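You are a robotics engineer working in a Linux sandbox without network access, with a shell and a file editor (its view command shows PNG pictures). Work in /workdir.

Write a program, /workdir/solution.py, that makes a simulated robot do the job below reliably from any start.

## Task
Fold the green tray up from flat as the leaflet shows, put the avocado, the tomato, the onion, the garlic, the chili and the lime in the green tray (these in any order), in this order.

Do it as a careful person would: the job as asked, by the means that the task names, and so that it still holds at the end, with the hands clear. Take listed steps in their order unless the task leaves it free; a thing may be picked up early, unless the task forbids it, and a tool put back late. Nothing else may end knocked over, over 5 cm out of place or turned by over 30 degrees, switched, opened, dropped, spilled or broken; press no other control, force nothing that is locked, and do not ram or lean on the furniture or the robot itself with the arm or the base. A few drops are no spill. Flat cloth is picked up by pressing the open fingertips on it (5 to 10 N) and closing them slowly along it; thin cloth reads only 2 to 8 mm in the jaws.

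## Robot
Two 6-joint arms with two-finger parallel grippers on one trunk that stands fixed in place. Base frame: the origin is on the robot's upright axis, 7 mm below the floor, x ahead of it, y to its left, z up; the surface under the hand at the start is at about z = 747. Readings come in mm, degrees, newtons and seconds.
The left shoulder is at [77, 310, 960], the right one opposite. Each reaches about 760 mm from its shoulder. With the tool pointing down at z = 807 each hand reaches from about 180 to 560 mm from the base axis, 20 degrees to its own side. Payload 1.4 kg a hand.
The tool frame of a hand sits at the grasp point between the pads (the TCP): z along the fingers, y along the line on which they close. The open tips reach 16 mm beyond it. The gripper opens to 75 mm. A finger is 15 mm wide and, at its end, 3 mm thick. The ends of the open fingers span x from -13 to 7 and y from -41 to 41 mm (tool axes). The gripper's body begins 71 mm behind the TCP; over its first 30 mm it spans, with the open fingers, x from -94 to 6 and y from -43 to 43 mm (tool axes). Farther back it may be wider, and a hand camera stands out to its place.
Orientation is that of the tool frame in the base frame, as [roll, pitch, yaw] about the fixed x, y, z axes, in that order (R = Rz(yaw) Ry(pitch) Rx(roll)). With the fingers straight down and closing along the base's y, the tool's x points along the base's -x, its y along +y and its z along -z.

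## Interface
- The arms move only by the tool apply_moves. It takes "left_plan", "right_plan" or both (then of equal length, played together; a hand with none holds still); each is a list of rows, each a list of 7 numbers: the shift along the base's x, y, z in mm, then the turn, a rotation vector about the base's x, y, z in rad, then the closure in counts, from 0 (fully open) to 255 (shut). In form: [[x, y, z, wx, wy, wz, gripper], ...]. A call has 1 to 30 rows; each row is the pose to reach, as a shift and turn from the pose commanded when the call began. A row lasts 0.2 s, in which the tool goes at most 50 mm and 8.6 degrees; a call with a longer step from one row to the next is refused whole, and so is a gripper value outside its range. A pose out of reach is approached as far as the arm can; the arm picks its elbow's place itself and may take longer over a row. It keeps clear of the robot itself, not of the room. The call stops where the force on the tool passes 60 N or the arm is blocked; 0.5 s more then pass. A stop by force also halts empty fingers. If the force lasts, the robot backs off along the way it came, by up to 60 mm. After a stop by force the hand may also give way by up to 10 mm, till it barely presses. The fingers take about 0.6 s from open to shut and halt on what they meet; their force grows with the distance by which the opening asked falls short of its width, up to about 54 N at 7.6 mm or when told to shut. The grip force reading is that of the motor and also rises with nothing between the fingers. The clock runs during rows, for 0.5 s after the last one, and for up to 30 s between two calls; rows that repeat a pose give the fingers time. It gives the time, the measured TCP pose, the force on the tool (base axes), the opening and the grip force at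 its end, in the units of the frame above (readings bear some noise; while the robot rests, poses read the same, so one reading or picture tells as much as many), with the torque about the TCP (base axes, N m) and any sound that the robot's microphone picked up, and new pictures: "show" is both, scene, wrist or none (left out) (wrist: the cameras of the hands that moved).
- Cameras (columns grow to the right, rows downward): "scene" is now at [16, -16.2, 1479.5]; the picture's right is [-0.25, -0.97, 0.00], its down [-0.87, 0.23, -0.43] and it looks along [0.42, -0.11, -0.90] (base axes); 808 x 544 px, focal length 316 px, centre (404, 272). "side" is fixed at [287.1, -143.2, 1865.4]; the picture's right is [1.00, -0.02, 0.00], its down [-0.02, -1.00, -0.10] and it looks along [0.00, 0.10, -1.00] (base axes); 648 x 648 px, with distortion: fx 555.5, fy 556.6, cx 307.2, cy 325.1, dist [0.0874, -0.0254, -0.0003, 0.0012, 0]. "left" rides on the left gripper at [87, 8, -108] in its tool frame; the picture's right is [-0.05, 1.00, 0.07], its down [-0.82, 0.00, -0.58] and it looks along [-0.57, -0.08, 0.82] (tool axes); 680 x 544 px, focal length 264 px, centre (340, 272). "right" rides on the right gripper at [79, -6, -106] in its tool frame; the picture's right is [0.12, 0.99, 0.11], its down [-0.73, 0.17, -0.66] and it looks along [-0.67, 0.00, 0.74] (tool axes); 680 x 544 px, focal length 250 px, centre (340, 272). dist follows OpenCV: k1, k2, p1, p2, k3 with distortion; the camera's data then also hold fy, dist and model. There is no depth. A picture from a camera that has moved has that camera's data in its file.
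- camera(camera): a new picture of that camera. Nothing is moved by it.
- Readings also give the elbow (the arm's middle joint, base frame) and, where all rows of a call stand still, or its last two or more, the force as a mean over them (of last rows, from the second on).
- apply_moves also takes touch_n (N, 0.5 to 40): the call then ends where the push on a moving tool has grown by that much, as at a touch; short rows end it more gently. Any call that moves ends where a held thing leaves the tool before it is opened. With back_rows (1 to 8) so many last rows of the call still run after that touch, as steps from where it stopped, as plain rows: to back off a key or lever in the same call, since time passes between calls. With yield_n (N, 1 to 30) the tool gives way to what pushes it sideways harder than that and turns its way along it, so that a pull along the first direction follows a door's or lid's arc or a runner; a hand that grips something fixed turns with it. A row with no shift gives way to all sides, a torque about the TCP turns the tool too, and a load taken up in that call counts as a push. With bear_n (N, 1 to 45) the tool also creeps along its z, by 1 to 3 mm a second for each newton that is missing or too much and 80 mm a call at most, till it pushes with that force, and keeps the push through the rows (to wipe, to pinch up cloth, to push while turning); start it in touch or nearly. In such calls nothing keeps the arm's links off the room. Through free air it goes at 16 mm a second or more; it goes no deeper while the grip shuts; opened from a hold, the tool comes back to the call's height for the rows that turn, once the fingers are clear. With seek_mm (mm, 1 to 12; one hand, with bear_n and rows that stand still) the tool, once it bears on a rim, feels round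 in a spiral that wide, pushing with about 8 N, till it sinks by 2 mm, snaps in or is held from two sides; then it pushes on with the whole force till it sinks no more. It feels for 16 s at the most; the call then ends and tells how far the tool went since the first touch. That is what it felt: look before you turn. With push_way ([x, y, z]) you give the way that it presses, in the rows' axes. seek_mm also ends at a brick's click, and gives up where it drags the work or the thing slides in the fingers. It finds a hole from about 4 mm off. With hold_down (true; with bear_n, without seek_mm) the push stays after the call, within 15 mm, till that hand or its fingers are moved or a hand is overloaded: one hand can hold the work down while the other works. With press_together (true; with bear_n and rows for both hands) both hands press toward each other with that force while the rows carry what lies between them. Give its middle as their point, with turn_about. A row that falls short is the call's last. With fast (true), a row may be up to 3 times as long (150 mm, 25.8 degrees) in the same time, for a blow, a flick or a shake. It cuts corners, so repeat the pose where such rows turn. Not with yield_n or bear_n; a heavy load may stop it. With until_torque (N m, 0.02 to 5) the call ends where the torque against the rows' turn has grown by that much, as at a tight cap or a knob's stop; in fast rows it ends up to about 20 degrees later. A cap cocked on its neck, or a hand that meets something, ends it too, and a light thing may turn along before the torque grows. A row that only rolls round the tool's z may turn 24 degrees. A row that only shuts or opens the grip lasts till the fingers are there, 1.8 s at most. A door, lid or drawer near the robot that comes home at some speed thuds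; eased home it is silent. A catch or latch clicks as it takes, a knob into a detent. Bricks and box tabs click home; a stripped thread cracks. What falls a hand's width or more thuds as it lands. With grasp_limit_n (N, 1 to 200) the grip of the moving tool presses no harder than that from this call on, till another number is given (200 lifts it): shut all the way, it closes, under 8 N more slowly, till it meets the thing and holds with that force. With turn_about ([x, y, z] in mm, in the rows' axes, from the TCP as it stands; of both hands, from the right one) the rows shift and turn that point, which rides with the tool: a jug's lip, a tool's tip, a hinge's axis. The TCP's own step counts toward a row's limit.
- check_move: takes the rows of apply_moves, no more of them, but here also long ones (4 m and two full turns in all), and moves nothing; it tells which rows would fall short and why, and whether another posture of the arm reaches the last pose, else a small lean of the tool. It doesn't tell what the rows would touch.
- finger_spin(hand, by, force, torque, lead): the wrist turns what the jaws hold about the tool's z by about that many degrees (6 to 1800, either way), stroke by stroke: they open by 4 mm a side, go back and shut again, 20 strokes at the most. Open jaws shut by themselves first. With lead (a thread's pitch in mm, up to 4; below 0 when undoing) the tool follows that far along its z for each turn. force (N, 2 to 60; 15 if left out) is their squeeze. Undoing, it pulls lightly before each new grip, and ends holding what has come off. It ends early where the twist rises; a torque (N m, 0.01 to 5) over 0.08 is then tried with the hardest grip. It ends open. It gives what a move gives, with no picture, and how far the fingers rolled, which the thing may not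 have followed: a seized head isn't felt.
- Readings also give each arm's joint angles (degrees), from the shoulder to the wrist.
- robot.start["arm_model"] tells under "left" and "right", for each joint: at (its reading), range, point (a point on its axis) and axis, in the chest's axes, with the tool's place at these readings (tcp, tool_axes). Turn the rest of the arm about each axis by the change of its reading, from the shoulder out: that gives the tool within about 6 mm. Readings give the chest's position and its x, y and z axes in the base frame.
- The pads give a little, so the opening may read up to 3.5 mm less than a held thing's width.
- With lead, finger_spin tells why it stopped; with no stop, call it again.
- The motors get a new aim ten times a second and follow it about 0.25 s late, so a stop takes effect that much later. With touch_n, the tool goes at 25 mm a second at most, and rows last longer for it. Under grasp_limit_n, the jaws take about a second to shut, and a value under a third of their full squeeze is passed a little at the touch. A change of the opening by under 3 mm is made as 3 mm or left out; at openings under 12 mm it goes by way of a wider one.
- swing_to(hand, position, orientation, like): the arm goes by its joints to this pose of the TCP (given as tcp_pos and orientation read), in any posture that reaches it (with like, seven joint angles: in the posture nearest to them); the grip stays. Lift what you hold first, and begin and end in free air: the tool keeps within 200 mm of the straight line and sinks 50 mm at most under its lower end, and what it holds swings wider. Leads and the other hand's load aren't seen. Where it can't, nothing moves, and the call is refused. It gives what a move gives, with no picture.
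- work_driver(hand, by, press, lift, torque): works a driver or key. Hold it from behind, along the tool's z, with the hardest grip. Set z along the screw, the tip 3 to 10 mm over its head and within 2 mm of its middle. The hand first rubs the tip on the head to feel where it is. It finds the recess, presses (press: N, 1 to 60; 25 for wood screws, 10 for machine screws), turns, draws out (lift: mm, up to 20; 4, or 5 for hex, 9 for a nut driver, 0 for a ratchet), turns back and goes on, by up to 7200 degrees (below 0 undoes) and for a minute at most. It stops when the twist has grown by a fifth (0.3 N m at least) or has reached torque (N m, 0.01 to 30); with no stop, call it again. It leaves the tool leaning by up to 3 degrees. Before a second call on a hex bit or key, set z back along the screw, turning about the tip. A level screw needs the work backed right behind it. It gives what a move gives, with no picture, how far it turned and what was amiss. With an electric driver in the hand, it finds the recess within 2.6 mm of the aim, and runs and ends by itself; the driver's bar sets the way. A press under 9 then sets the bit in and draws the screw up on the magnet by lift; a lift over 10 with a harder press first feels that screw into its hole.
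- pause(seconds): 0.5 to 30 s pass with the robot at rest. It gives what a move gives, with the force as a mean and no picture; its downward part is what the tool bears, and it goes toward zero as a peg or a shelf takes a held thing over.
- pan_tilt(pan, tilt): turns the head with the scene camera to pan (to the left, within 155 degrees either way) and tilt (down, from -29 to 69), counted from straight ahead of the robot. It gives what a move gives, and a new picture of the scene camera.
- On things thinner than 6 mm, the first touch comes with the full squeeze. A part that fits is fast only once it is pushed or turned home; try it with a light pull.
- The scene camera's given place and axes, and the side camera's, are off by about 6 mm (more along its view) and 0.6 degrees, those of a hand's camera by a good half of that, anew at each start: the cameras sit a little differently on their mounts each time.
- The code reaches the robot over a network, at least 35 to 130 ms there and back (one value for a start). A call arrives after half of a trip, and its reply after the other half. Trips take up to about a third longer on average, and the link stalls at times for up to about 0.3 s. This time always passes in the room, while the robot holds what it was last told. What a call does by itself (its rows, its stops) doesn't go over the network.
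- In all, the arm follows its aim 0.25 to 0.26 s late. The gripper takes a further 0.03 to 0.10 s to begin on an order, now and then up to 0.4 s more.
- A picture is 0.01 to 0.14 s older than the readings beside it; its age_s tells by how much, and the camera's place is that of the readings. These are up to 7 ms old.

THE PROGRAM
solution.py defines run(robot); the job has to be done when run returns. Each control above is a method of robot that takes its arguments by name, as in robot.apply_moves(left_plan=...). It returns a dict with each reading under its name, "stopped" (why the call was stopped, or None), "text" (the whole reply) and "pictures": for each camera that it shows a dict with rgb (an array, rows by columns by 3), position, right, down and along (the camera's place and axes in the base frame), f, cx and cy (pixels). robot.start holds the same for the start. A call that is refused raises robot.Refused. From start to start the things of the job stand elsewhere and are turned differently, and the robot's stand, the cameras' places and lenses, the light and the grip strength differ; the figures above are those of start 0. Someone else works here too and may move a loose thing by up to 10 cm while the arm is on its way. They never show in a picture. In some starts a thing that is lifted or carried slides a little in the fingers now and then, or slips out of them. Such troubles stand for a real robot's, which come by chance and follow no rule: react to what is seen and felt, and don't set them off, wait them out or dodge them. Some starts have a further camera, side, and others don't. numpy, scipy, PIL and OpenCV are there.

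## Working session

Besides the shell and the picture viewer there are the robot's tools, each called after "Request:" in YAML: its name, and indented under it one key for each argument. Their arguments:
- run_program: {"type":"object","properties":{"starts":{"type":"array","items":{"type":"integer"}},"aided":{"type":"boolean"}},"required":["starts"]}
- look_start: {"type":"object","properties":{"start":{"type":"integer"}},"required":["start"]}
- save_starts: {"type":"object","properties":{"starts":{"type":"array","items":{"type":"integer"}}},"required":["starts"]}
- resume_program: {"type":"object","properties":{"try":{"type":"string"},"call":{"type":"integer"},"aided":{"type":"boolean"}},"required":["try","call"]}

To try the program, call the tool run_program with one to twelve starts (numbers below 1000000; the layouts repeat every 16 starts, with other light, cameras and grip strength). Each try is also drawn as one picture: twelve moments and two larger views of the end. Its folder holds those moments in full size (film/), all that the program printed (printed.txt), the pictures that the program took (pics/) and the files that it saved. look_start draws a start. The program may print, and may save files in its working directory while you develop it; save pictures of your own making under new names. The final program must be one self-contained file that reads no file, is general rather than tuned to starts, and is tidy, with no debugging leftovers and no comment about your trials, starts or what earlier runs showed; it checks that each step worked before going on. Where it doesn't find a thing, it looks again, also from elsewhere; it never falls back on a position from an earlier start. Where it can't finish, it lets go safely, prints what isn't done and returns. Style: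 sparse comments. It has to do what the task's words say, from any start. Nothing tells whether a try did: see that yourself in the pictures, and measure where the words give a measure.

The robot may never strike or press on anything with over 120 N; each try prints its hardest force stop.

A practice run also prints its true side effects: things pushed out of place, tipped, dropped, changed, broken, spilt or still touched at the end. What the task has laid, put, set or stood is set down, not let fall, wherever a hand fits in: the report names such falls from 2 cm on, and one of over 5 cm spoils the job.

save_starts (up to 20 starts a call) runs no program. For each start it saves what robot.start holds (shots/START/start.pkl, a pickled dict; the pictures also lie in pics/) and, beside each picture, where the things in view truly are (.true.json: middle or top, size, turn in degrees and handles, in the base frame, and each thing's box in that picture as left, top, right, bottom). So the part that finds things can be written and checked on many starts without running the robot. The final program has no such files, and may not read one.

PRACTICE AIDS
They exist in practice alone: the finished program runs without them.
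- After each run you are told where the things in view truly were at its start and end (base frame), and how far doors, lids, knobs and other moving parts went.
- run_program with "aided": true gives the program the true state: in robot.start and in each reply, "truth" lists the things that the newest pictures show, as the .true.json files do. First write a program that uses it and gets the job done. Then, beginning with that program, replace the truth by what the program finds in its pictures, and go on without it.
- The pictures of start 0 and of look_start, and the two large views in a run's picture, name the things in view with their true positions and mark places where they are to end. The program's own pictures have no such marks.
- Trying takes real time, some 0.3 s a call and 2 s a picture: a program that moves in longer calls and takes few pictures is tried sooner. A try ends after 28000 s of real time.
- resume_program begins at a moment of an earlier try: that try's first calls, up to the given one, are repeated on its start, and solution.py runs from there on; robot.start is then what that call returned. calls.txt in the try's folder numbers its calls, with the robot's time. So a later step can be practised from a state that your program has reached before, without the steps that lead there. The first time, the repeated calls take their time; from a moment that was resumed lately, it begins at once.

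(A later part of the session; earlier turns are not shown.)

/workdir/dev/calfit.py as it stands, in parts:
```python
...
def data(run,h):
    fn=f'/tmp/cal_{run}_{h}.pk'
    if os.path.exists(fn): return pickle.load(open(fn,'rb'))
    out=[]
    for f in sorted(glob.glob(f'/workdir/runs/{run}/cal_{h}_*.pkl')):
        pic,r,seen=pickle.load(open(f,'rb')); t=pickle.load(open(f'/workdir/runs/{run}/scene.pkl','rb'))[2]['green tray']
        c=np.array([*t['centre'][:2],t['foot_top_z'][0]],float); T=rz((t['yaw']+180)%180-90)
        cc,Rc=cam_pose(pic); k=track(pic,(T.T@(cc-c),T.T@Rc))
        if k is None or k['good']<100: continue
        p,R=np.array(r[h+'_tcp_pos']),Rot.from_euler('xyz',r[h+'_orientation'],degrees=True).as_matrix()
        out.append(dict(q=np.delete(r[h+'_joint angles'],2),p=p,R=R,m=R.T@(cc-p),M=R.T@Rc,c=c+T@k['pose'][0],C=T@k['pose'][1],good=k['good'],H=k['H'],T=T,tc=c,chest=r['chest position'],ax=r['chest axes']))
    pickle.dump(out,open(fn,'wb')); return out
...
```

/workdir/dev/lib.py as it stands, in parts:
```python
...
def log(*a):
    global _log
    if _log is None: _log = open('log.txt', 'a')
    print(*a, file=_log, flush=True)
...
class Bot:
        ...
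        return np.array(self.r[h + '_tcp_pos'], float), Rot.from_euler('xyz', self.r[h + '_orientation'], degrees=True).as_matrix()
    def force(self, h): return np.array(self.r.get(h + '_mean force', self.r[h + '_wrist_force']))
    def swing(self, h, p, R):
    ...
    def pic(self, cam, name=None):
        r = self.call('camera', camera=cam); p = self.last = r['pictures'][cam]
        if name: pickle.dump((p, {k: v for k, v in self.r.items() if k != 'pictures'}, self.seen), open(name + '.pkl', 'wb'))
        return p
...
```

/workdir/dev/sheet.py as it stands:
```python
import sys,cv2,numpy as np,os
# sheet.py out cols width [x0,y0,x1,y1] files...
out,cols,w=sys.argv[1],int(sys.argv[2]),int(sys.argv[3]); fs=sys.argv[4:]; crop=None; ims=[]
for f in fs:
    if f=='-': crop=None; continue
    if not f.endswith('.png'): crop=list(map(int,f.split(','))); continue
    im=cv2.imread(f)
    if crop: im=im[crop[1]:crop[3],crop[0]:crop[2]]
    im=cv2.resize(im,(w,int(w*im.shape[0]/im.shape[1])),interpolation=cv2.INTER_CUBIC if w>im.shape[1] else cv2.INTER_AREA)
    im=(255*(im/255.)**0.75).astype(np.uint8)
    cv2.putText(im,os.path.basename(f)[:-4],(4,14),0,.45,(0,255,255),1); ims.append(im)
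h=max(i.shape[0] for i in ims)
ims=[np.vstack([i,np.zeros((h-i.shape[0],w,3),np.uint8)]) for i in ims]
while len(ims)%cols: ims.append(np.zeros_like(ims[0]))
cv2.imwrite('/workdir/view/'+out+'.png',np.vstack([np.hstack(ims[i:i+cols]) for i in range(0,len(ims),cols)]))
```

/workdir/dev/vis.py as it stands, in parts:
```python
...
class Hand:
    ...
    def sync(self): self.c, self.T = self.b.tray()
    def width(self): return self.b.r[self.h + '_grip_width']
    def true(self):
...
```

View /workdir/view/a.png

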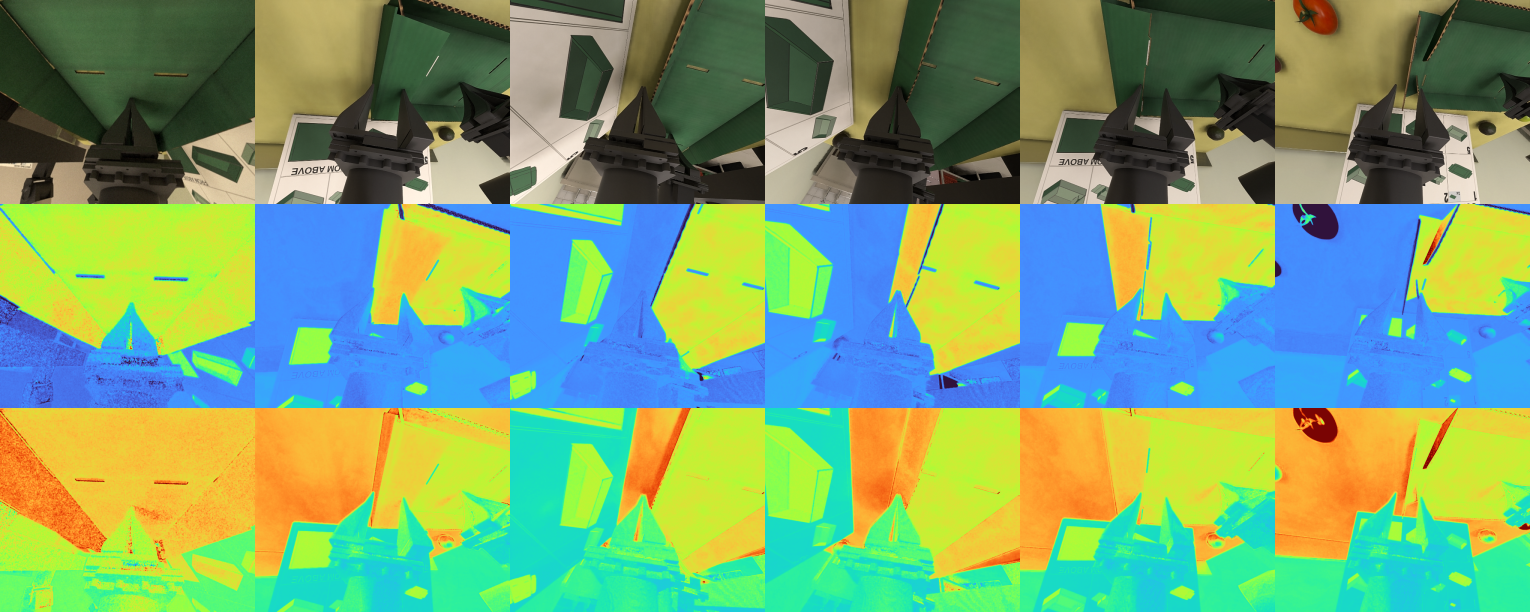

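```bash
mkdir -p /workdir/src; cd /workdir/src; cat > 00_geom.py <<'E'
"""Folds the green tray as the leaflet shows and packs the six vegetables into it. Units: mm, degrees, N."""
import cv2
import numpy as np
from scipy.spatial import ConvexHull
from scipy.spatial.transform import Rotation

HANDS = ('left', 'right')
SIDE = {'left': 1, 'right': -1}
HAND_ON = {1: 'left', -1: 'right'}
X, Y, Z = np.eye(3)
DOWN = np.diag([-1., 1., -1.])
RAD = np.pi / 180


class Failed(Exception):
    pass


# ---------------------------------------------------------------- geometry

def sin(a):
    return np.sin(np.radians(a))


def cos(a):
    return np.cos(np.radians(a))


def norm(v):
    return np.linalg.norm(v, axis=-1)


def unit(v):
    return np.asarray(v, float) / (norm(v)[..., None] + 1e-12)


def dot(a, b):
    return np.sum(a * b, axis=-1)


def turn(rotvec):
    return cv2.Rodrigues(np.radians(np.asarray(rotvec, float)))[0]


def turn_of(R):
    return np.degrees(Rotation.from_matrix(R).as_rotvec())


def box(xs, ys, zs):
    return [(x, y, z) for x in xs for y in ys for z in zs]


class Solid:
    """A convex body."""

    def __init__(self, points, planes=None):
        self.points = np.array(points, float)
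        self.planes = np.unique(ConvexHull(points).equations.round(5), axis=0) if planes is None else planes

    def placed(self, p, R):
        normals = self.planes[:, :3] @ R.T
        return Solid(self.points @ R.T + p, np.c_[normals, self.planes[:, 3] - normals @ p])

    def entry(self, origin, rays, grow=0.):
        """Where each ray enters the body, in ray lengths; inf for a miss."""
        slope = rays @ self.planes[:, :3].T + 1e-9
        t = (grow - self.planes[:, :3] @ origin - self.planes[:, 3]) / slope
        near = np.where(slope < 0, t, 0).max(-1)
        return np.where(np.maximum(near, 0) < np.where(slope > 0, t, np.inf).min(-1), near, np.inf)

    def gap(self, points):
        return (points @ self.planes[:, :3].T + self.planes[:, 3]).max(-1)


def first_hit(solids, origin, rays, grow=0.):
    return np.min([s.entry(origin, rays, grow) for s in solids], axis=0)


E
cat > 10_arm.py <<'E'
# ---------------------------------------------------------------- arms

JOINT_RANGE = np.array([[-148, 173], [-88, 118], [14, 175], [-88, 88], [2, 178], [-118, 118]], float)
SERVO_GIVE = np.degrees(1 / np.array([250, 250, 250, 14, 14, 10.]))  # degrees per N m
CHEST = np.array([0, 0, 960.])
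UPPER_ARM, FOREARM, WRIST, ELBOW_BEND = 264., 252.3, 74., 13.76
TCP_FROM_WRIST = np.array([44.5, 0, 166.3])
FINGER = {s: Solid(box((-5, 6), (0, 3 * s), [16]) + box((-72, 6), (0, 25 * s), [-62])) for s in (1, -1)}
PALM = Solid(box((-94, 6), (-43, 43), (-62, -104)))
CUFF = Solid(box((-78, -10), (-34, 34), (-104, -235)))
CAMERA = Solid(box((55, 110), (-30, 30), (-95, -140)))


def forward(hand, q):
    """Tool place and axes, and a point and the axis of each joint."""
    s = SIDE[hand]
    out = np.array([cos(q[0]), -s * sin(q[0]), 0])
    across = np.array([-out[1], out[0], 0])
    pitch = q[1] + q[2] + q[3]
    upper, fore, wrist, pivot = (out * sin(a) + Z * cos(a) for a in (q[1], q[1] + q[2] - ELBOW_BEND, pitch, pitch - 90))
    points = np.cumsum([CHEST + [60, 300 * s, 0], 20 * out, UPPER_ARM * upper, FOREARM * fore, WRIST * wrist, 0 * Z], 0)
    z = wrist * sin(q[4]) - s * across * cos(q[4])
    R = np.column_stack([-pivot, np.cross(pivot, z), z]) @ turn(-s * q[5] * Z)
    return points[5] + R @ TCP_FROM_WRIST, R, points, np.array([-s * Z, across, across, across, s * pivot, -s * z])


def inverse(hand, p, R):
    s = SIDE[hand]
    w = p - R @ TCP_FROM_WRIST - CHEST - [60, 300 * s, 0]
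    out = unit([w[0], w[1], 0])
    z = R[:, 2]
    pitch = np.arctan2(z @ out, z[2]) % (2 * np.pi)
    r, h = w @ out - WRIST * np.sin(pitch) - 20, w[2] - WRIST * np.cos(pitch)
    c = (r * r + h * h - UPPER_ARM ** 2 - FOREARM ** 2) / (2 * UPPER_ARM * FOREARM)
    bend = np.arccos(np.clip(c, -1, 1))
    shoulder = np.arctan2(r, h) - np.arctan2(FOREARM * np.sin(bend), UPPER_ARM + FOREARM * np.cos(bend))
    elbow = bend + ELBOW_BEND * RAD
    pivot = np.sin(pitch) * Z - np.cos(pitch) * out
    return np.degrees([-s * np.arctan2(out[1], out[0]), shoulder, elbow, pitch - shoulder - elbow,
                       np.pi / 2 + s * np.arcsin(z[1] * out[0] - z[0] * out[1]),
                       s * np.arctan2(-R[:, 1] @ pivot, -R[:, 0] @ pivot)])


def slack(q):
    return np.minimum(q - JOINT_RANGE[:, 0], JOINT_RANGE[:, 1] - q).min()


def torques(hand, q, force, moment):
    """Joint torques from the arm's own weight, and from a wrench at the tool."""
    p, R, points, axes = forward(hand, q)
    masses = ((1.3, points[1:3].mean(0), 2), (1., points[2:4].mean(0), 3), (.45, points[3], 3), (.4, points[4], 4),
              (.8, p - 106 * R[:, 2], 6))
    sink = np.cross(axes, Z)
    weight = sum(9.81 * m * dot(sink, c - points) * (np.arange(6) < n) for m, c, n in masses)
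    return weight / 1000, dot(axes, np.cross(p - points, force)) / 1000 + axes @ moment


def hand_solids(p, R, width):
    return [FINGER[s].placed(p + s * width / 2 * R[:, 1], R) for s in (1, -1)] + [b.placed(p, R) for b in (PALM, CUFF, CAMERA)]


def link_solids(hand, q):
    points = forward(hand, q)[2]
    ball = 42 * unit(np.array(box((-1, 1), (-1, 1), (-1, 1)) + [X, Y, Z, -X, -Y, -Z]))
    return [Solid(np.vstack([a + ball, b + ball])) for a, b in zip(points[1:4], points[2:5])]


def read_pose(reading, hand):
    return (np.array(reading[hand + '_tcp_pos'], float),
            Rotation.from_euler('xyz', reading[hand + '_orientation'], degrees=True).as_matrix())


E
cat > 20_card.py <<'E'
# ---------------------------------------------------------------- the card
# Tray frame: x towards the back wall, y along the tray to the left, z up from the table.

CARD = 3.
HALF_WIDTH, HALF_LENGTH, EAR_ROOT, WALL, RIM, INNER = 86.5, 133.3, 130., 53.3, 6.8, 50.2
FLAP = WALL + RIM + INNER


class Panel:
    """A stiff part of the blank, given flat, with samples along its cut edges (which run anticlockwise)."""

    def __init__(self, parent, pivot, axis, corners, cuts, mirror):
        self.parent, self.pivot, self.axis = parent, np.array([*np.multiply(pivot, mirror), CARD / 2]), axis
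        self.solid = Solid([(*np.multiply(c, mirror), z) for c in corners for z in (0, CARD)])
        rows = []
        for line, flips in cuts:
            for a, b in zip(np.array(line, float), line[1:]):
                d = unit(b - a)
                for t in np.linspace(0, 1, max(2, round(norm(b - a) / 3)) + 1)[1:-1]:
                    rows += [[*(a + t * (b - a)) * m, CARD / 2, d[1] * m[0], -d[0] * m[1], 0] for m in np.multiply(flips, mirror)]
        self.points, self.normals = np.hsplit(np.reshape(rows, (-1, 6)), 2)


def make_panels():
    once, both_x, both_y = [(1, 1)], [(1, 1), (-1, 1)], [(1, 1), (1, -1)]
    edge, top, rim, end = HALF_WIDTH + WALL, HALF_LENGTH + WALL, HALF_LENGTH + WALL + RIM, HALF_LENGTH + FLAP
    slot = [(29, 123.5), (29, 129.5), (64, 129.5), (64, 123.5), (29, 123.5)]
    ear = [(138.5, EAR_ROOT), (133.5, 188), (122, 211), (94, 211), (91, 206), (91, EAR_ROOT)]

    def strip(x0, y0, x1, y1):
        return [(-x0, y0), (x0, y0), (x1, y1), (-x1, y1)]

    panels = {'floor': Panel(None, (0, 0), Z, strip(HALF_WIDTH, -HALF_LENGTH, HALF_WIDTH, HALF_LENGTH),
                             [(slot, both_x + [(1, -1), (-1, -1)])], (1, 1))}
    for s in (1, -1):
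        wall = [(x, y) for x in (HALF_WIDTH, edge) for y in (-EAR_ROOT, EAR_ROOT)]
        panels['wall', s] = Panel('floor', (HALF_WIDTH, 0), -s * Y, wall, [([(edge, 0), (edge, EAR_ROOT)], both_y)], (s, 1))
        for t in (1, -1):
            panels['ear', s, t] = Panel(('wall', s), (0, EAR_ROOT), t * X, ear, [(ear, once)], (s, t))
        panels['outer', s] = Panel('floor', (0, HALF_LENGTH), s * X, strip(88, HALF_LENGTH, 88, top),
                                   [([(88, HALF_LENGTH + 2), (88, top)], both_x)], (1, s))
        panels['rim', s] = Panel(('outer', s), (0, top), s * X, strip(84.5, top, 84.5, rim), [], (1, s))
        panels['inner', s] = Panel(('rim', s), (0, rim), s * X, strip(84.5, rim, 81.5, end),
                                   [([(84.3, rim), (81.5, end), (65, end)], both_x), ([(28, end), (0, end)], both_x)], (1, s))
    return panels


PANELS = make_panels()
HINGES = list(PANELS)[1:]


def ancestry(name):
    return [] if name == 'floor' else [name] + ancestry(PANELS[name].parent)


def pose_panels(origin, axes, angles):
    poses = {'floor': (origin, axes)}
    for name, angle in zip(HINGES, angles):
        panel = PANELS[name]
        p, R = poses[panel.parent]
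        folded = R @ turn(angle * panel.axis)
        poses[name] = p + (R - folded) @ panel.pivot, folded
    return poses


def edge_samples(poses, names):
    """Points on the cut edges, their outward directions, their panels' normals and which hinges carry them."""
    parts = [(PANELS[n].points @ poses[n][1].T + poses[n][0], PANELS[n].normals @ poses[n][1].T,
              np.tile(poses[n][1][:, 2], (len(PANELS[n].points), 1)),
              np.tile([h in ancestry(n) for h in HINGES], (len(PANELS[n].points), 1))) for n in names]
    return [np.vstack(column) for column in zip(*parts)]


def panel_solids(poses, names=PANELS):
    return [PANELS[n].solid.placed(*poses[n]) for n in names]


E
cat > 30_est.py <<'E'
# ---------------------------------------------------------------- seeing the tray

def sample(image, uv):
    flat = np.asarray(uv, np.float32).reshape(len(uv), -1, 2)
    return cv2.remap(image, flat, None, cv2.INTER_LINEAR, borderMode=cv2.BORDER_REPLICATE).reshape(uv.shape[:-1] + image.shape[2:])


class View:
    """A picture, with the readings taken beside it and the best known place of its camera."""

    def __init__(self, name, reading):
        picture = reading['pictures'][name]
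        self.name, self.reading = name, reading
        self.rgb = cv2.GaussianBlur(picture['rgb'].astype(np.float32), (0, 0), .7) + 3
        self.green = np.log(self.rgb[..., 1] / self.rgb[..., 0])
        self.size = np.array(self.green.shape[::-1])
        self.f, self.centre = picture['f'], np.array([picture['cx'], picture['cy']]) - .5
        axes = np.column_stack([picture['right'], picture['down'], picture['along']])
        self.told = np.array(picture['position'], float), Rotation.from_matrix(axes).as_matrix()
        self.eye, self.axes = self.told
        self.card_green, self.robot = .4, []

    def project(self, points):
        d = (points - self.eye) @ self.axes
        return self.centre + self.f * d[..., :2] / np.maximum(d[..., 2:], 1e-3)

    def rays(self, uv):
        return (uv - self.centre) / self.f @ self.axes[:, :2].T + self.axes[:, 2]

    def on_level(self, uv, z):
        rays = self.rays(uv)
        return self.eye + rays * (z - self.eye[2]) / np.minimum(rays[..., 2:], -1e-3)

    def inside(self, uv, border=4):
        return ((uv > border) & (uv < self.size - 1 - border)).all(-1)

    def shows(self, points):
        return self.inside(self.project(points)) & (first_hit(self.robot, self.eye, points - self.eye, 3) > 1)

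    def find_edges(self, points, outward, normals, slot, card, reach):
        """Looks across each edge sample, as far as reach (px), for where its green face ends."""
        facing = np.sign(dot(self.eye - points, normals))[:, None] * normals
        points = points + CARD / 2 * facing
        uv = self.project(points)
        across = unit(self.project(points + np.cross(normals, outward)) - uv)[:, ::-1] * [1, -1]
        spread = dot(self.project(points + outward) - uv, across)
        across *= np.sign(spread)[:, None]
        cut = dot(self.project(points - CARD * facing) - uv, across)
        depth = (points - self.eye) @ self.axes[:, 2]
        behind = first_hit(card, self.eye, self.rays(uv + 2.5 * across)) - depth
        before = first_hit(card, self.eye, self.rays(uv)) - depth
        contrast = (cut > 1) | np.isinf(behind) | (slot & (abs(spread) > .3))
        usable = self.shows(points) & (abs(spread) > .12) & (before > -3) & (behind > -10) & (contrast | (behind > 12))
        reach = np.broadcast_to(reach, len(uv))
        steps = np.arange(-np.ceil(reach.max()) - 2, np.ceil(reach.max()) + 2.1, .5)
        shift, found = np.zeros(len(uv)), np.zeros(len(uv), bool)
        if usable.any():
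            red, green, _ = np.moveaxis(sample(self.rgb, uv[usable, None] + steps[:, None] * across[usable, None]), 2, 0)
            excess = np.maximum(green - np.exp(self.card_green - .42) * red, -2)
            hue = np.log(green / red) - self.card_green
            by_hue = contrast[usable, None]
            fade = np.minimum(hue[:, :-8] - hue[:, 8:], .45) / .45 * (excess[:, 8:] < .6 * excess[:, :-8])
            shade = np.minimum(abs(np.log(green[:, :-8] / green[:, 8:])) / .3, 1)
            score = np.where(by_hue, fade, shade) * (hue[:, :-8] > -.25)
            score = cv2.blur(score, (5, 1))
            away = abs(steps[4:-4]) / reach[usable, None]
            rows = np.arange(len(score))
            best = (score * (1 - .5 * away ** 2) * (away <= 1)).argmax(1)
            slope = np.where(by_hue, np.maximum(-np.diff(excess), 0), abs(np.diff(green)))
            weights = slope[rows[:, None], best[:, None] + np.arange(8)] ** 2 + 1e-9
            shift[usable] = steps[4 + best] + weights @ np.linspace(-1.75, 1.75, 8) / weights.sum(1)
            found[usable] = score[rows, best] > .4
        return dict(points=points, across=across, hit=uv + shift[:, None] * across, shift=shift,
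                    found=found & self.inside(uv + shift[:, None] * across), due=usable & contrast)


class Belief:
    """Kalman estimate of the tray's place and fold angles and of the errors in the arms' and cameras' readings."""
    TRAY, FOLD, TRUNK, HEAD, JITTER = (np.arange(a, b) for a, b in ((0, 4), (4, 16), (16, 22), (58, 64), (64, 70)))
    ARM = {'left': np.arange(22, 40), 'right': np.arange(40, 58)}  # joint offsets, joint flex, camera mount

    def __init__(self):
        self.x = np.zeros(70)
        for part in self.ARM.values():
            self.x[part[6:12]] = .08, .08, .08, .8, .8, .6
        arm = [1.5, 1.5, 1.5, 3, 3, 3, .04, .08, .08, .3, .3, .3, 2.5, 2.5, 2.5, .3, .3, .3]
        self.cov = np.diag(np.square([50, 50, 15, 20] + [.05] * 12 + [3, 3, 3, .6, 1, 1.2] + arm * 2 + [5, 5, 9, .6, .6, .6] + [1] * 6))
        self.card_green = {}

    def forget(self, part, spread, value=None):
        self.cov[part, :] = self.cov[:, part] = 0
        self.cov[part, part] = np.square(spread)
        if value is not None:
            self.x[part] = value

    def blur(self, part, spread):
        self.cov[part, part] += np.square(spread)

    def tray(self, x=None):
        x = self.x if x is None else x
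        return x[:3].copy(), turn(x[3] * Z)

    def angle(self, *name):
        return self.x[self.FOLD[HINGES.index(name)]]

    def panels(self, x=None):
        x = self.x if x is None else x
        return pose_panels(*self.tray(x), x[self.FOLD])

    def tool(self, hand, reading, x=None):
        """Where the tool truly is."""
        x = self.x if x is None else x
        offset, flex, _ = x[self.ARM[hand]].reshape(3, 6)
        q = inverse(hand, *read_pose(reading, hand))
        force = np.array(reading[hand + '_wrist_force'])
        weight, load = torques(hand, q, force, reading[hand + '_moment'])
        p, R = forward(hand, q + offset + flex * (weight + load * np.clip(norm(force) / 6 - .5, 0, 1)))[:2]
        lean = turn(x[self.TRUNK[3:]])
        return CHEST + x[self.TRUNK[:3]] + lean @ (p - CHEST), lean @ R

    def joints_for(self, hand, p, R, push=0 * Z, point=0 * Z):
        """The joint command that brings the tool truly to a pose while a point of it pushes with a force."""
        offset, flex, _ = self.x[self.ARM[hand]].reshape(3, 6)
        lean = turn(self.x[self.TRUNK[3:]])
        q = inverse(hand, CHEST + lean.T @ (p - CHEST - self.x[self.TRUNK[:3]]), lean.T @ R)
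        weight, load = torques(hand, q, -push, np.cross(R @ point, -push) / 1000)
        command = q - offset - flex * (weight + load) - SERVO_GIVE * load
        return command, min(slack(command), q[2] - JOINT_RANGE[2, 0])

    def camera(self, view, x):
        eye, axes = view.told
        if view.name in HANDS:
            (p0, R0), (p, R) = read_pose(view.reading, view.name), self.tool(view.name, view.reading, x)
            mount = x[self.ARM[view.name][12:]]
            eye, axes = p + R @ (R0.T @ (eye - p0) + mount[:3]), R @ turn(mount[3:]) @ R0.T @ axes
        else:
            eye, axes = eye + axes @ x[self.HEAD[:3]], axes @ turn(x[self.HEAD[3:]])
        return eye + x[self.JITTER[:3]], turn(x[self.JITTER[3:]]) @ axes

    def place(self, view):
        """Gives a new picture its camera's place and the robot's parts that may hide things in it."""
        load = norm(view.reading[view.name + '_wrist_force']) if view.name in HANDS else 0
        self.forget(self.JITTER, np.repeat([.9, .22], 3) * max(1, load / 8), 0)
        view.eye, view.axes = self.camera(view, self.x)
        view.robot = []
        for hand in HANDS:
            view.robot += hand_solids(*self.tool(hand, view.reading), view.reading[hand + '_grip_width'])[:4 + (hand != view.name)]
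            if hand != view.name:
                view.robot += link_solids(hand, inverse(hand, *read_pose(view.reading, hand)))
        view.card_green = self.card_green.get(view.name, view.card_green)
        return view

    def camera_slopes(self, view, x):
        parts = np.r_[self.TRUNK, self.ARM[view.name]] if view.name in HANDS else self.HEAD
        eye, axes = self.camera(view, x)
        slopes = np.zeros((6, len(x)))
        for i in np.r_[parts, self.JITTER]:
            moved, turned = self.camera(view, x + .01 * (np.arange(len(x)) == i))
            spin = turned @ axes.T
            slopes[:, i] = np.r_[moved - eye, spin[2, 1], spin[0, 2], spin[1, 0]] / .01
        return slopes

    def fit(self, view, names, reaches, start=None):
        """Fits the named panels' edges to the picture, from coarse to fine."""
        x = self.x.copy() if start is None else start.copy()
        prior, info, match = np.linalg.inv(self.cov), None, (0, 0)
        slopes = self.camera_slopes(view, x)
        for reach in reaches:
            view.eye, view.axes = self.camera(view, x)
            if reach == 4:
                slopes = self.camera_slopes(view, x)
            poses = self.panels(x)
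            points, outward, normals, carried = edge_samples(poses, names)
            seen = view.find_edges(points, outward, normals, ~carried.any(1), panel_solids(poses), reach)
            ok = seen['found']
            points, across, miss = seen['points'][ok], seen['across'][ok], seen['shift'][ok]
            local = (points - view.eye) @ view.axes
            pull = np.c_[across, -dot(across, local[:, :2]) / local[:, 2]] * view.f / local[:, 2:] @ view.axes.T
            J = -np.c_[pull, np.cross(points - view.eye, pull)] @ slopes
            J[:, self.TRAY] = np.c_[pull, np.cross(points - x[:3], pull)[:, 2] * RAD]
            for i, name in enumerate(HINGES):
                (p, R), panel = poses[name], PANELS[name]
                J[:, self.FOLD[i]] = np.cross(points - p - R @ panel.pivot, pull) @ R @ panel.axis * RAD * carried[ok, i]
            noise = np.hypot(1.2, 1.2 * view.f / local[:, 2])
            plausible = abs(miss + J @ (x - self.x)) < 4 * np.sqrt(dot(J @ self.cov, J)) + noise
            step = np.zeros(len(x))
            for share in (.5, .3, .2, .15):
                scale = np.maximum(share * reach, noise / 2.5)
                weights = plausible / (1 + ((miss - J @ step) / scale) ** 2) ** 2 / (2.5 * scale) ** 2
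                info = prior + J.T @ (J * weights[:, None])
                step = np.linalg.solve(info, J.T @ (weights * miss) + prior @ (self.x - x))
            x += step
            good = np.zeros(len(ok), bool)
            good[ok] = abs(miss - J @ step) < noise
            seen.update(good=good, carried=carried)
            match = good.sum(), (seen['due'] & ~good).sum()
        return match[0] - .5 * match[1], x, info, seen

    def sweep(self, view, name, angles, names):
        """How well the named panels' edges show in the picture at each angle of a hinge."""
        x, i = self.x.copy(), self.FOLD[HINGES.index(name)]
        poses = self.panels(x)
        fixed = panel_solids(poses, [n for n in PANELS if name not in ancestry(n)])
        (p, R), panel = poses[name], PANELS[name]
        pivot = p + R @ panel.pivot
        turns = np.array([turn((a - x[i]) * R @ panel.axis) for a in angles])
        points, outward, normals, _ = edge_samples(poses, names)
        points, outward, normals = (np.einsum('aij,nj->ani', turns, v[::2]).reshape(-1, 3) for v in (points - pivot, outward, normals))
        seen = view.find_edges(points + pivot, outward, normals, False, fixed, 4)
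        score = np.where(seen['found'], 1.4 * np.exp(-(seen['shift'] / 3) ** 2) - .4, -.4 * seen['due'])
        return score.reshape(len(angles), -1).sum(1)

    def guesses(self, view, ranges):
        """The likeliest sets of angles for the hinges that have been moved."""
        if not ranges:
            return [(0, self.x.copy())]
        name, *rest = sorted(ranges, key=HINGES.index)
        angles = np.arange(ranges[name][0], ranges[name][1] + 1, 1.)
        names = [n for n in HINGES if name in ancestry(n) and not set(ancestry(n)) & set(rest)]
        score = self.sweep(view, name, angles, names) - 2 * ((angles - angles.mean()) / len(angles)) ** 2
        i, found = self.FOLD[HINGES.index(name)], []
        for _ in range(2):
            best = score.argmax()
            self.x[i] = angles[best]
            found += [(score[best] + s, x) for s, x in self.guesses(view, {n: ranges[n] for n in rest})]
            top, score[abs(angles - angles[best]) < 6] = score[best], -np.inf
            if score.max() < .6 * top:
                break
        return sorted(found, key=lambda f: -f[0])[:3]

    def update(self, view, shift=.5, ranges=None):
        """Takes in a picture. shift: how far the tray may have slid; ranges: the spans that moved hinges may lie in."""
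        ranges = ranges or {}
        self.blur(self.TRAY, [shift, shift, .02, shift / 3])
        self.blur(self.FOLD, np.where(abs(self.x[self.FOLD]) > 3, 1.5, .1))
        for name, (low, high) in ranges.items():
            self.forget(self.FOLD[HINGES.index(name)], high - low, (low + high) / 2)
        self.place(view)
        origin, axes = self.tray()
        floor = origin + np.array(box(range(-70, 71, 10), range(-110, 111, 10), [CARD])) @ axes.T
        hues = sample(view.green, view.project(floor))[view.shows(floor)]
        if len(hues) > 30 and np.percentile(hues, 60) > .2:
            view.card_green = self.card_green[view.name] = np.percentile(hues, 60)
        reaches = (40, 25, 14, 8, 4, 3)
        score, x, info, seen = self.fit(view, [n for n in PANELS if not set(ancestry(n)) & set(ranges)], reaches)
        if ranges:
            before, self.x = self.x, x
            starts = self.guesses(view, ranges)
            self.x = before
            score, x, info, seen = max((self.fit(view, PANELS, reaches[2:], s) for _, s in starts), key=lambda f: f[0])
        self.x, self.cov, self.seen = x, np.linalg.inv(info), seen
        view.eye, view.axes = self.camera(view, x)
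        return seen['good'].sum(), (seen['due'] & ~seen['good']).sum()


E
cat > ../dev/base.py <<'E'
import os; os.environ['OMP_NUM_THREADS']='1'; os.environ['OPENBLAS_NUM_THREADS']='1'
import glob,pickle,sys,time,json
for _f in sorted(glob.glob('/workdir/src/*.py')): exec(compile(open(_f).read(),_f,'exec'))
np.set_printoptions(precision=1,suppress=True,linewidth=200)
def overlay(B,v,S=1):
    im=cv2.resize((255*(v.reading['pictures'][v.name]['rgb'][...,::-1]/255.)**.7).astype(np.uint8),None,fx=S,fy=S,interpolation=cv2.INTER_CUBIC); s=B.seen
    for sol in v.robot:
        d=(sol.points-v.eye)@v.axes[:,2]
        if d.min()>5: cv2.polylines(im,[cv2.convexHull(((v.project(sol.points)+.5)*S).astype(np.int32))],True,(255,128,0),1)
    for uv,g,d in zip(v.project(s['points']),s['good'],s['due']):
        if g or d: cv2.circle(im,tuple((((uv+.5)*S-.5)*16).astype(int).tolist()),20,(0,255,255) if g and d else (255,255,255) if g else (0,0,255),-1,cv2.LINE_AA,4)
    return im
def grid(ims,cols,w,name='a'):
    ims=[cv2.resize(i,(w,int(w*ims[0].shape[0]/ims[0].shape[1])),interpolation=cv2.INTER_AREA) for i in ims]
    while len(ims)%cols: ims.append(ims[0]*0)
    cv2.imwrite(f'/workdir/view/{name}.png',np.vstack([np.hstack(ims[i:i+cols]) for i in range(0,len(ims),cols)]))
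E
cat > /tmp/t.py <<'E'
exec(open('/workdir/dev/base.py').read())
for run in sys.argv[1:]:
    B=Belief(); pic,r,seen=pickle.load(open(f'/workdir/runs/{run}/scene.pkl','rb')); t=seen['green tray']
    tr=np.array([*t['centre'][:2],t['centre'][2]-1.5,(t['yaw']+180)%180-90]); B.x[:4]=tr+[5,5,0,2]; B.x[2]=740
    v=View('scene',dict(r,pictures={'scene':pic})); print(run,B.update(v),B.x[:4]-tr); ims=[]; out=[]; t0=time.time()
    for n in range(26):
      for h in HANDS:
        pic,r,seen=pickle.load(open(f'/workdir/runs/{run}/cal_{h}_{(n*7)%26:02d}.pkl','rb')); v=View(h,dict(r,pictures={h:pic}))
        B.place(v); e0,A0=v.eye,v.axes; tip=A0.T@(B.tool(h,r)[0]-e0); o,T=B.tray(); a=T.T@(e0+A0@tip-o)
        g=B.update(v,.05); o,T=B.tray(); out.append('%d/%d:%.1f'%(*g,norm(T.T@(v.eye+v.axes@tip-o)-a)))
        if n in(3,9): ims.append(overlay(B,v))
    print(*out); print(B.x[:4]-tr,np.sqrt(np.diag(B.cov))[:4],B.x[B.TRUNK],B.x[B.HEAD],(time.time()-t0)/52)
    for h in HANDS: print(B.x[B.ARM[h]],np.sqrt(np.diag(B.cov))[B.ARM[h][12:15]])
grid(ims,2,600)
E
python3 /tmp/t.py 042_start0 042_start3 042_start10 | sed 's/  */ /g'
```

```text
042_start0 (np.int64(493), np.int64(19)) [11.9 -0.9 3.3 -0.3]
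218/10:13.5 203/29:13.6 359/41:7.2 314/35:4.1 309/36:6.0 213/11:2.9 395/41:0.9 398/47:0.8 272/33:1.8 236/32:0.7 396/26:1.4 176/0:1.4 281/24:1.0 286/20:2.6 367/52:2.1 199/17:1.4 334/51:1.7 323/69:2.0 245/34:0.6 232/30:0.9 354/31:1.4 466/44:1.1 263/10:1.5 509/34:1.4 410/28:0.7 303/17:0.4 340/31:1.1 258/22:1.2 400/54:2.5 259/41:0.9 313/70:0.7 406/42:1.1 257/29:0.5 181/30:1.4 361/55:1.0 269/61:2.9 467/49:0.6 513/46:0.5 364/41:1.2 277/45:1.3 306/4:2.8 245/28:0.5 414/36:0.8 394/22:1.0 257/39:1.0 455/46:1.3 290/36:1.2 236/61:0.6 286/7:0.9 405/41:1.0 239/57:0.8 366/48:0.3
[ 1.2 -0.6 5.9 0.3] [2.8 4.5 3.1 0.6] [ 2.2 0.5 0.1 0.1 -1.1 -1.7] [ 1.2 6.2 -4.6 0.6 -0.3 -0.4] 0.15491234339200532
[-3.4 0.5 -0.3 3.5 -3.1 1.2 0.1 0. 0.1 0.8 0.9 0.6 2.2 -1.9 -3.2 -0.2 0.1 0.1] [0.4 0.8 0.8]
[ 2.1 -0.7 0.5 -2.9 -0.4 -4. 0.1 0.1 0. 0.6 0.8 0.5 5.1 -0.1 -2.8 -0.2 0.1 -0. ] [0.4 0.8 0.8]
042_start3 (np.int64(478), np.int64(34)) [11.1 7.3 -2.2 0.5]
193/71:17.1 214/37:15.6 305/31:3.2 298/86:0.7 268/10:2.8 354/36:4.3 280/44:3.4 419/47:4.4 256/35:0.7 215/19:2.3 301/26:2.3 293/24:5.2 327/25:0.8 417/35:0.9 365/40:2.6 514/31:1.1 316/42:0.8 327/28:0.8 391/40:2.0 276/15:1.8 287/20:0.2 393/37:0.9 329/49:0.8 487/57:1.0 333/37:0.9 333/38:2.6 273/15:2.5 272/34:2.2 414/53:1.8 295/36:1.5 262/83:1.1 226/13:1.9 270/22:0.4 308/36:0.9 245/20:0.6 355/15:0.7 260/32:1.2 275/18:2.1 296/41:1.2 456/27:1.0 327/19:0.7 325/37:0.9 392/43:1.0 351/57:0.7 397/12:2.4 285/39:1.3 253/22:1.7 267/7:0.7 322/48:1.7 237/15:2.1 379/15:0.7 399/23:1.0
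[ 3.7 2.1 2.3 -0.2] [2.8 4.6 3.1 0.6] [ 1.3 0.4 -0.4 -0.1 -1.3 2. ] [ 1.2 3. -6.8 1. 0.1 0.6] 0.1376303617770855
[ 3.4 0.9 -0.3 -4. 2.4 -3.2 0.1 -0. -0. 0.3 0.6 0.6 -1.5 0.6 0.4 0.1 0.2 0. ] [0.5 0.7 0.8]
[-1.4 0.7 0.4 1.7 2.1 1.1 0.1 -0. 0.1 0.6 0.7 0.5 2.9 3.7 4.1 -0.1 0.2 -0.1] [0.4 0.8 0.8]
042_start10 (np.int64(519), np.int64(0)) [ 9.5 -0.3 0.4 0.1]
190/7:10.5 194/47:26.3 246/47:1.7 282/80:1.5 251/17:3.5 378/28:3.1 266/37:3.7 449/50:4.3 224/35:0.9 229/32:1.0 331/11:1.4 285/17:1.8 376/21:1.7 361/12:1.6 327/11:2.0 514/33:0.9 206/16:1.4 298/35:0.5 263/8:0.8 248/21:1.3 284/24:1.7 355/44:1.4 305/35:1.3 535/53:0.7 364/46:0.3 294/25:1.0 265/29:1.0 318/53:1.4 420/48:1.6 284/36:1.1 292/49:0.3 222/4:1.0 268/47:1.2 265/21:1.5 243/15:0.4 242/2:1.2 214/27:1.3 397/120:1.0 316/38:1.6 409/39:1.2 260/33:1.1 265/35:1.1 414/48:1.4 410/25:0.9 390/17:1.4 434/60:0.5 374/54:1.3 248/2:0.4 348/37:1.2 434/31:1.6 419/17:0.6 392/35:0.5
[ 4.4 -1. 4.5 -0.4] [2.8 4.7 3.1 0.6] [ 1. -0.4 -0.4 0. -1.2 1.8] [-1.3 2.8 -3.2 0.8 0.3 0.3] 0.1378696194061866
[ 1.8 -0.8 0.9 -4.2 -0.3 1.7 0.1 0.1 0. 0.4 0.8 0.5 2. 2.7 1.2 0.3 0. -0.1] [0.5 0.8 0.9]
[-2.5 0.3 0.2 2.3 -0.3 0.5 0.1 0. 0. 0.6 0.9 0.6 -1.1 -3.5 -1.4 0. -0.2 0.1] [0.4 0.7 0.8]
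```

View /workdir/view/a.png

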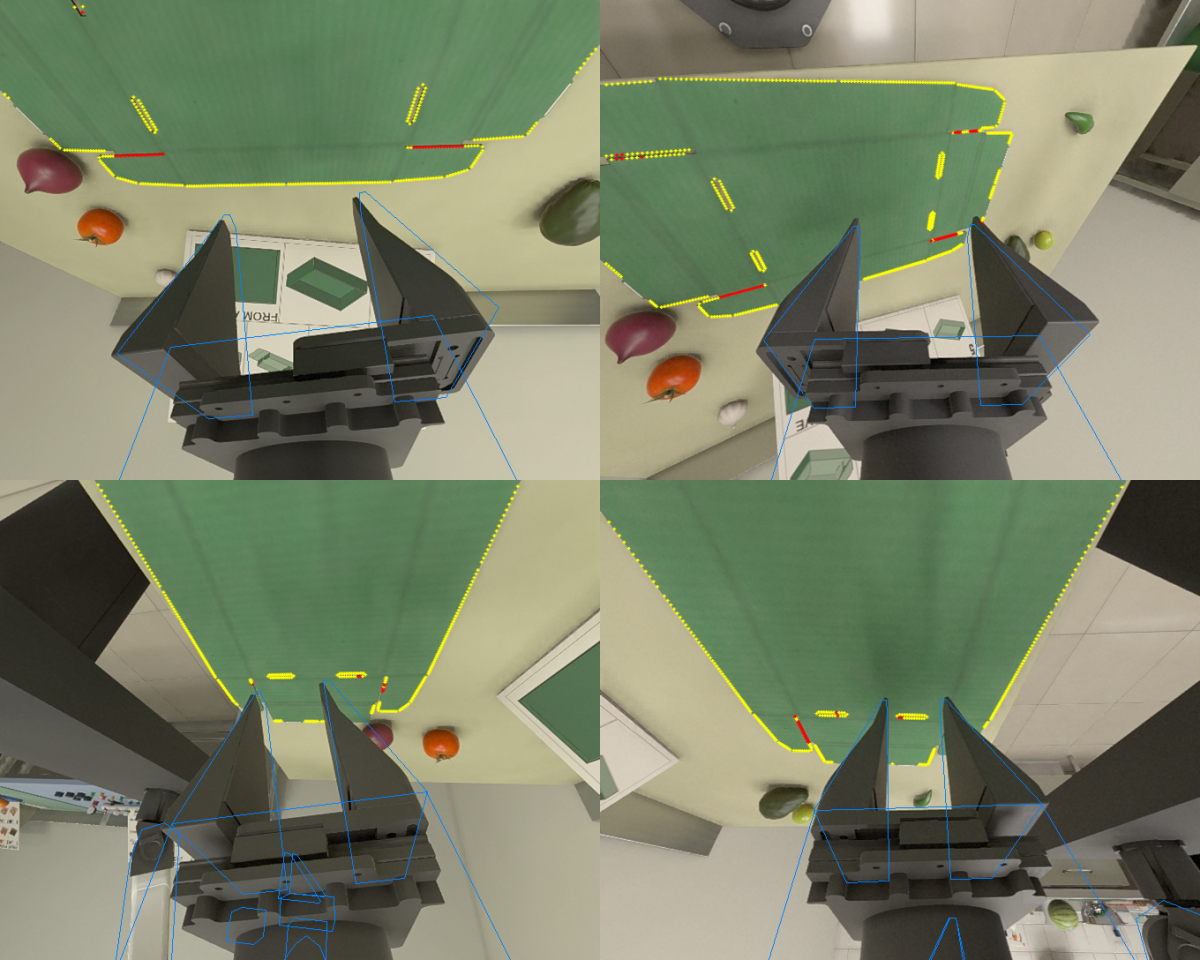

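```bash
cd /workdir; cat > /tmp/t2.py <<'E'
exec(open('/workdir/dev/base.py').read())
res={}; tips=[]; crops=[]; gaps=[]
for run in ('042_start0','042_start3','042_start10'):
    B=Belief(); pic,r,seen=pickle.load(open(f'/workdir/runs/{run}/scene.pkl','rb')); t=seen['green tray']
    B.x[:4]=np.array([*t['centre'][:2],t['centre'][2]-1.5,(t['yaw']+180)%180-90]); B.update(View('scene',dict(r,pictures={'scene':pic}))); V=[]
    for n in range(26):
      for h in HANDS:
        pic,r,seen=pickle.load(open(f'/workdir/runs/{run}/cal_{h}_{(n*7)%26:02d}.pkl','rb')); v=View(h,dict(r,pictures={h:pic})); B.update(v,.05); s=B.seen
        if r[h+'_grip_width']<2: V.append(v)
        o,T=B.tray(); P=(s['points']-o)@T; Hh=(v.on_level(s['hit'],o[2]+3)-o)@T; N=edge_samples(pose_panels(0*Z,np.eye(3),np.zeros(12)),PANELS)[1]
        near=norm(s['points']-v.eye)<330
        for i in np.flatnonzero(s['found']&near): res.setdefault((round(abs(P[i,0])/8)*8 if abs(N[i,1])>.7 else round(abs(P[i,0])/2)*2,round(abs(P[i,1])) if abs(N[i,1])>.7 else round(abs(P[i,1])/20)*20,int(np.sign(N[i,0]*P[i,0]+N[i,1]*P[i,1]))),[]).append(dot(Hh[i]-P[i],N[i]))
        for sx in(1,-1):
          for sy in(1,-1):
            c=o+T@[sx*89,sy*160,3]; d=v.eye-c
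            if abs(d@T[:,0])<.12*d[2] and norm(d)<290 and v.shows(c[None])[0]:
                G=np.stack(np.meshgrid(sy*np.arange(120,250,.25),sx*np.arange(76,100,.25),[3.]),-1)[:,:,0][...,[1,0,2]]; gaps.append(sample(v.rgb,v.project(o+G@T.T)))
    for h in HANDS:
        best=None
        for v in V:
            if v.name!=h: continue
            B.place(v); p,R=B.tool(h,v.reading); uv=v.project(p+R@[6,0,16]); g=v.green[int(uv[1])-12,int(uv[0])]
            if best is None or g>best[0]: best=g,v,uv
        g,v,uv=best; G=np.stack(np.meshgrid(np.arange(-16,16,.125),np.arange(-10,22,.125)),-1)+uv; im=np.clip(sample(v.rgb,G)[...,::-1]*2,0,255).astype(np.uint8).copy(); cv2.drawMarker(im,(128,80),(0,0,255)); crops.append(im)
print(*['%s:%.1f'%(k,np.median(v)) for k,v in sorted(res.items()) if len(v)>25])
a=np.hstack(crops); g=[np.clip(x[...,::-1]*1.7,0,255).astype(np.uint8)[:,:512] for x in gaps[:9]]
cv2.imwrite('view/a.png',np.vstack([a]+[np.hstack(g[i:i+3]) for i in (0,3,6)]))
E
python3 /tmp/t2.py | sed 's/, /,/g'
```

```text
(0,244,1):-0.0 (8,244,1):-0.0 (16,244,1):-0.0 (24,244,1):0.0 (28,120,1):-0.8 (30,120,1):-0.9 (32,123,1):0.3 (32,124,1):0.4 (32,129,-1):0.5 (32,130,-1):0.5 (40,123,1):0.3 (40,124,1):0.3 (40,129,-1):0.5 (40,130,-1):0.4 (48,123,1):0.3 (48,124,1):0.3 (48,129,-1):0.5 (48,130,-1):0.4 (56,123,1):0.3 (56,124,1):0.4 (56,129,-1):0.5 (56,130,-1):0.4 (64,120,-1):-0.3 (64,123,1):0.4 (64,124,1):0.4 (64,129,-1):0.5 (64,130,-1):0.4 (64,244,1):0.0 (72,244,1):0.0 (80,244,1):0.0 (82,220,1):-0.4 (82,240,1):-0.4 (84,200,1):-0.3 (84,220,1):-0.4 (88,140,1):0.3 (88,160,1):0.3 (88,180,1):0.4 (90,140,-1):0.3 (90,160,-1):0.1 (90,180,-1):0.2 (90,200,-1):0.2 (92,140,-1):0.3 (92,160,-1):0.2 (92,180,-1):0.2 (92,200,-1):0.3 (92,200,1):0.8 (96,211,1):0.7 (104,211,1):0.7 (112,211,1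):0.7 (120,211,1):0.6 (124,200,1):0.3 (126,200,1):0.2 (128,200,1):0.2 (130,200,1):0.1 (132,200,1):-0.0 (134,180,1):0.2 (136,140,1):-0.3 (136,160,1):-0.1 (138,140,1):-0.5 (140,0,1):-0.1 (140,20,1):-0.1 (140,40,1):-0.0 (140,60,1):-0.0 (140,80,1):-0.0 (140,100,1):-0.0 (140,120,1):-0.0
```

View /workdir/view/a.png

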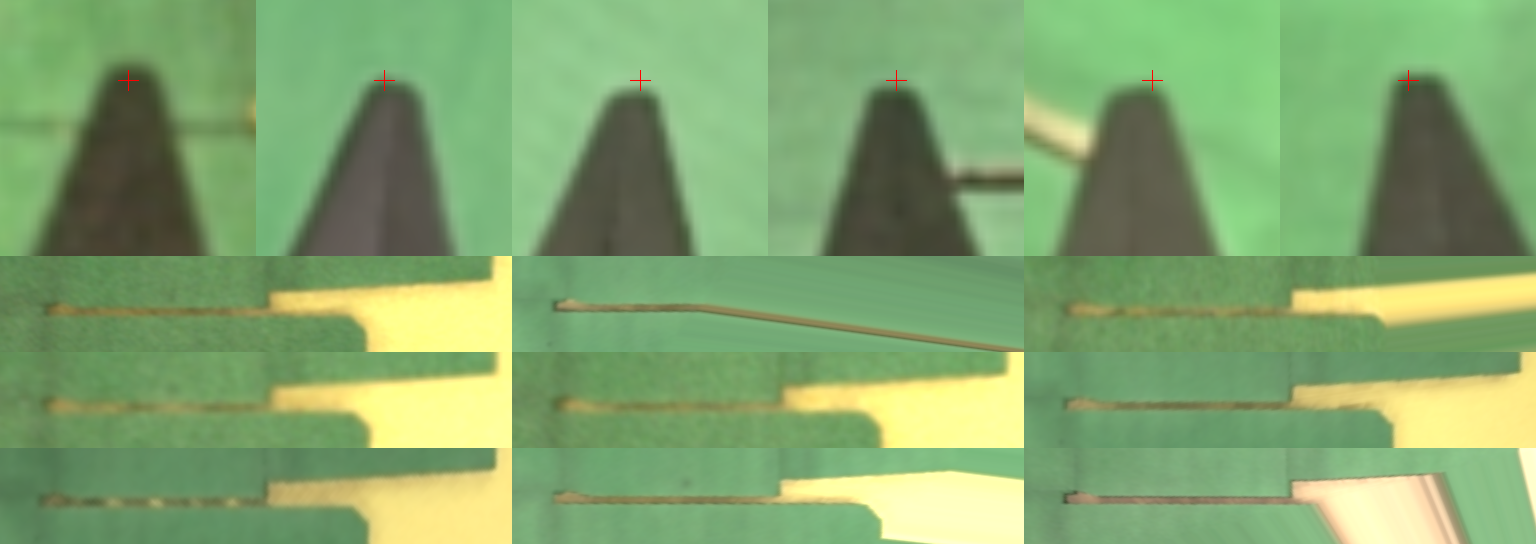

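```bash
cd /workdir; ls runs/034_start0/pics/*right.png runs/039_start0/pics/*right.png | xargs -n1 basename | tr '\n' ' '; A=($(ls runs/034_start0/pics/*right.png)); Bq=($(ls runs/039_start0/pics/*right.png)); python3 dev/sheet.py a 3 500 ${A[2]} ${A[5]} ${A[-1]} 200,0,600,320 ${Bq[1]} ${Bq[4]} ${Bq[7]}
```

```text
169_right.png 173_right.png 176_right.png 180_right.png 182_right.png 184_right.png 186_right.png 188_right.png 177_right.png 180_right.png 183_right.png 185_right.png 187_right.png 189_right.png 191_right.png 194_right.png 196_right.png 
```

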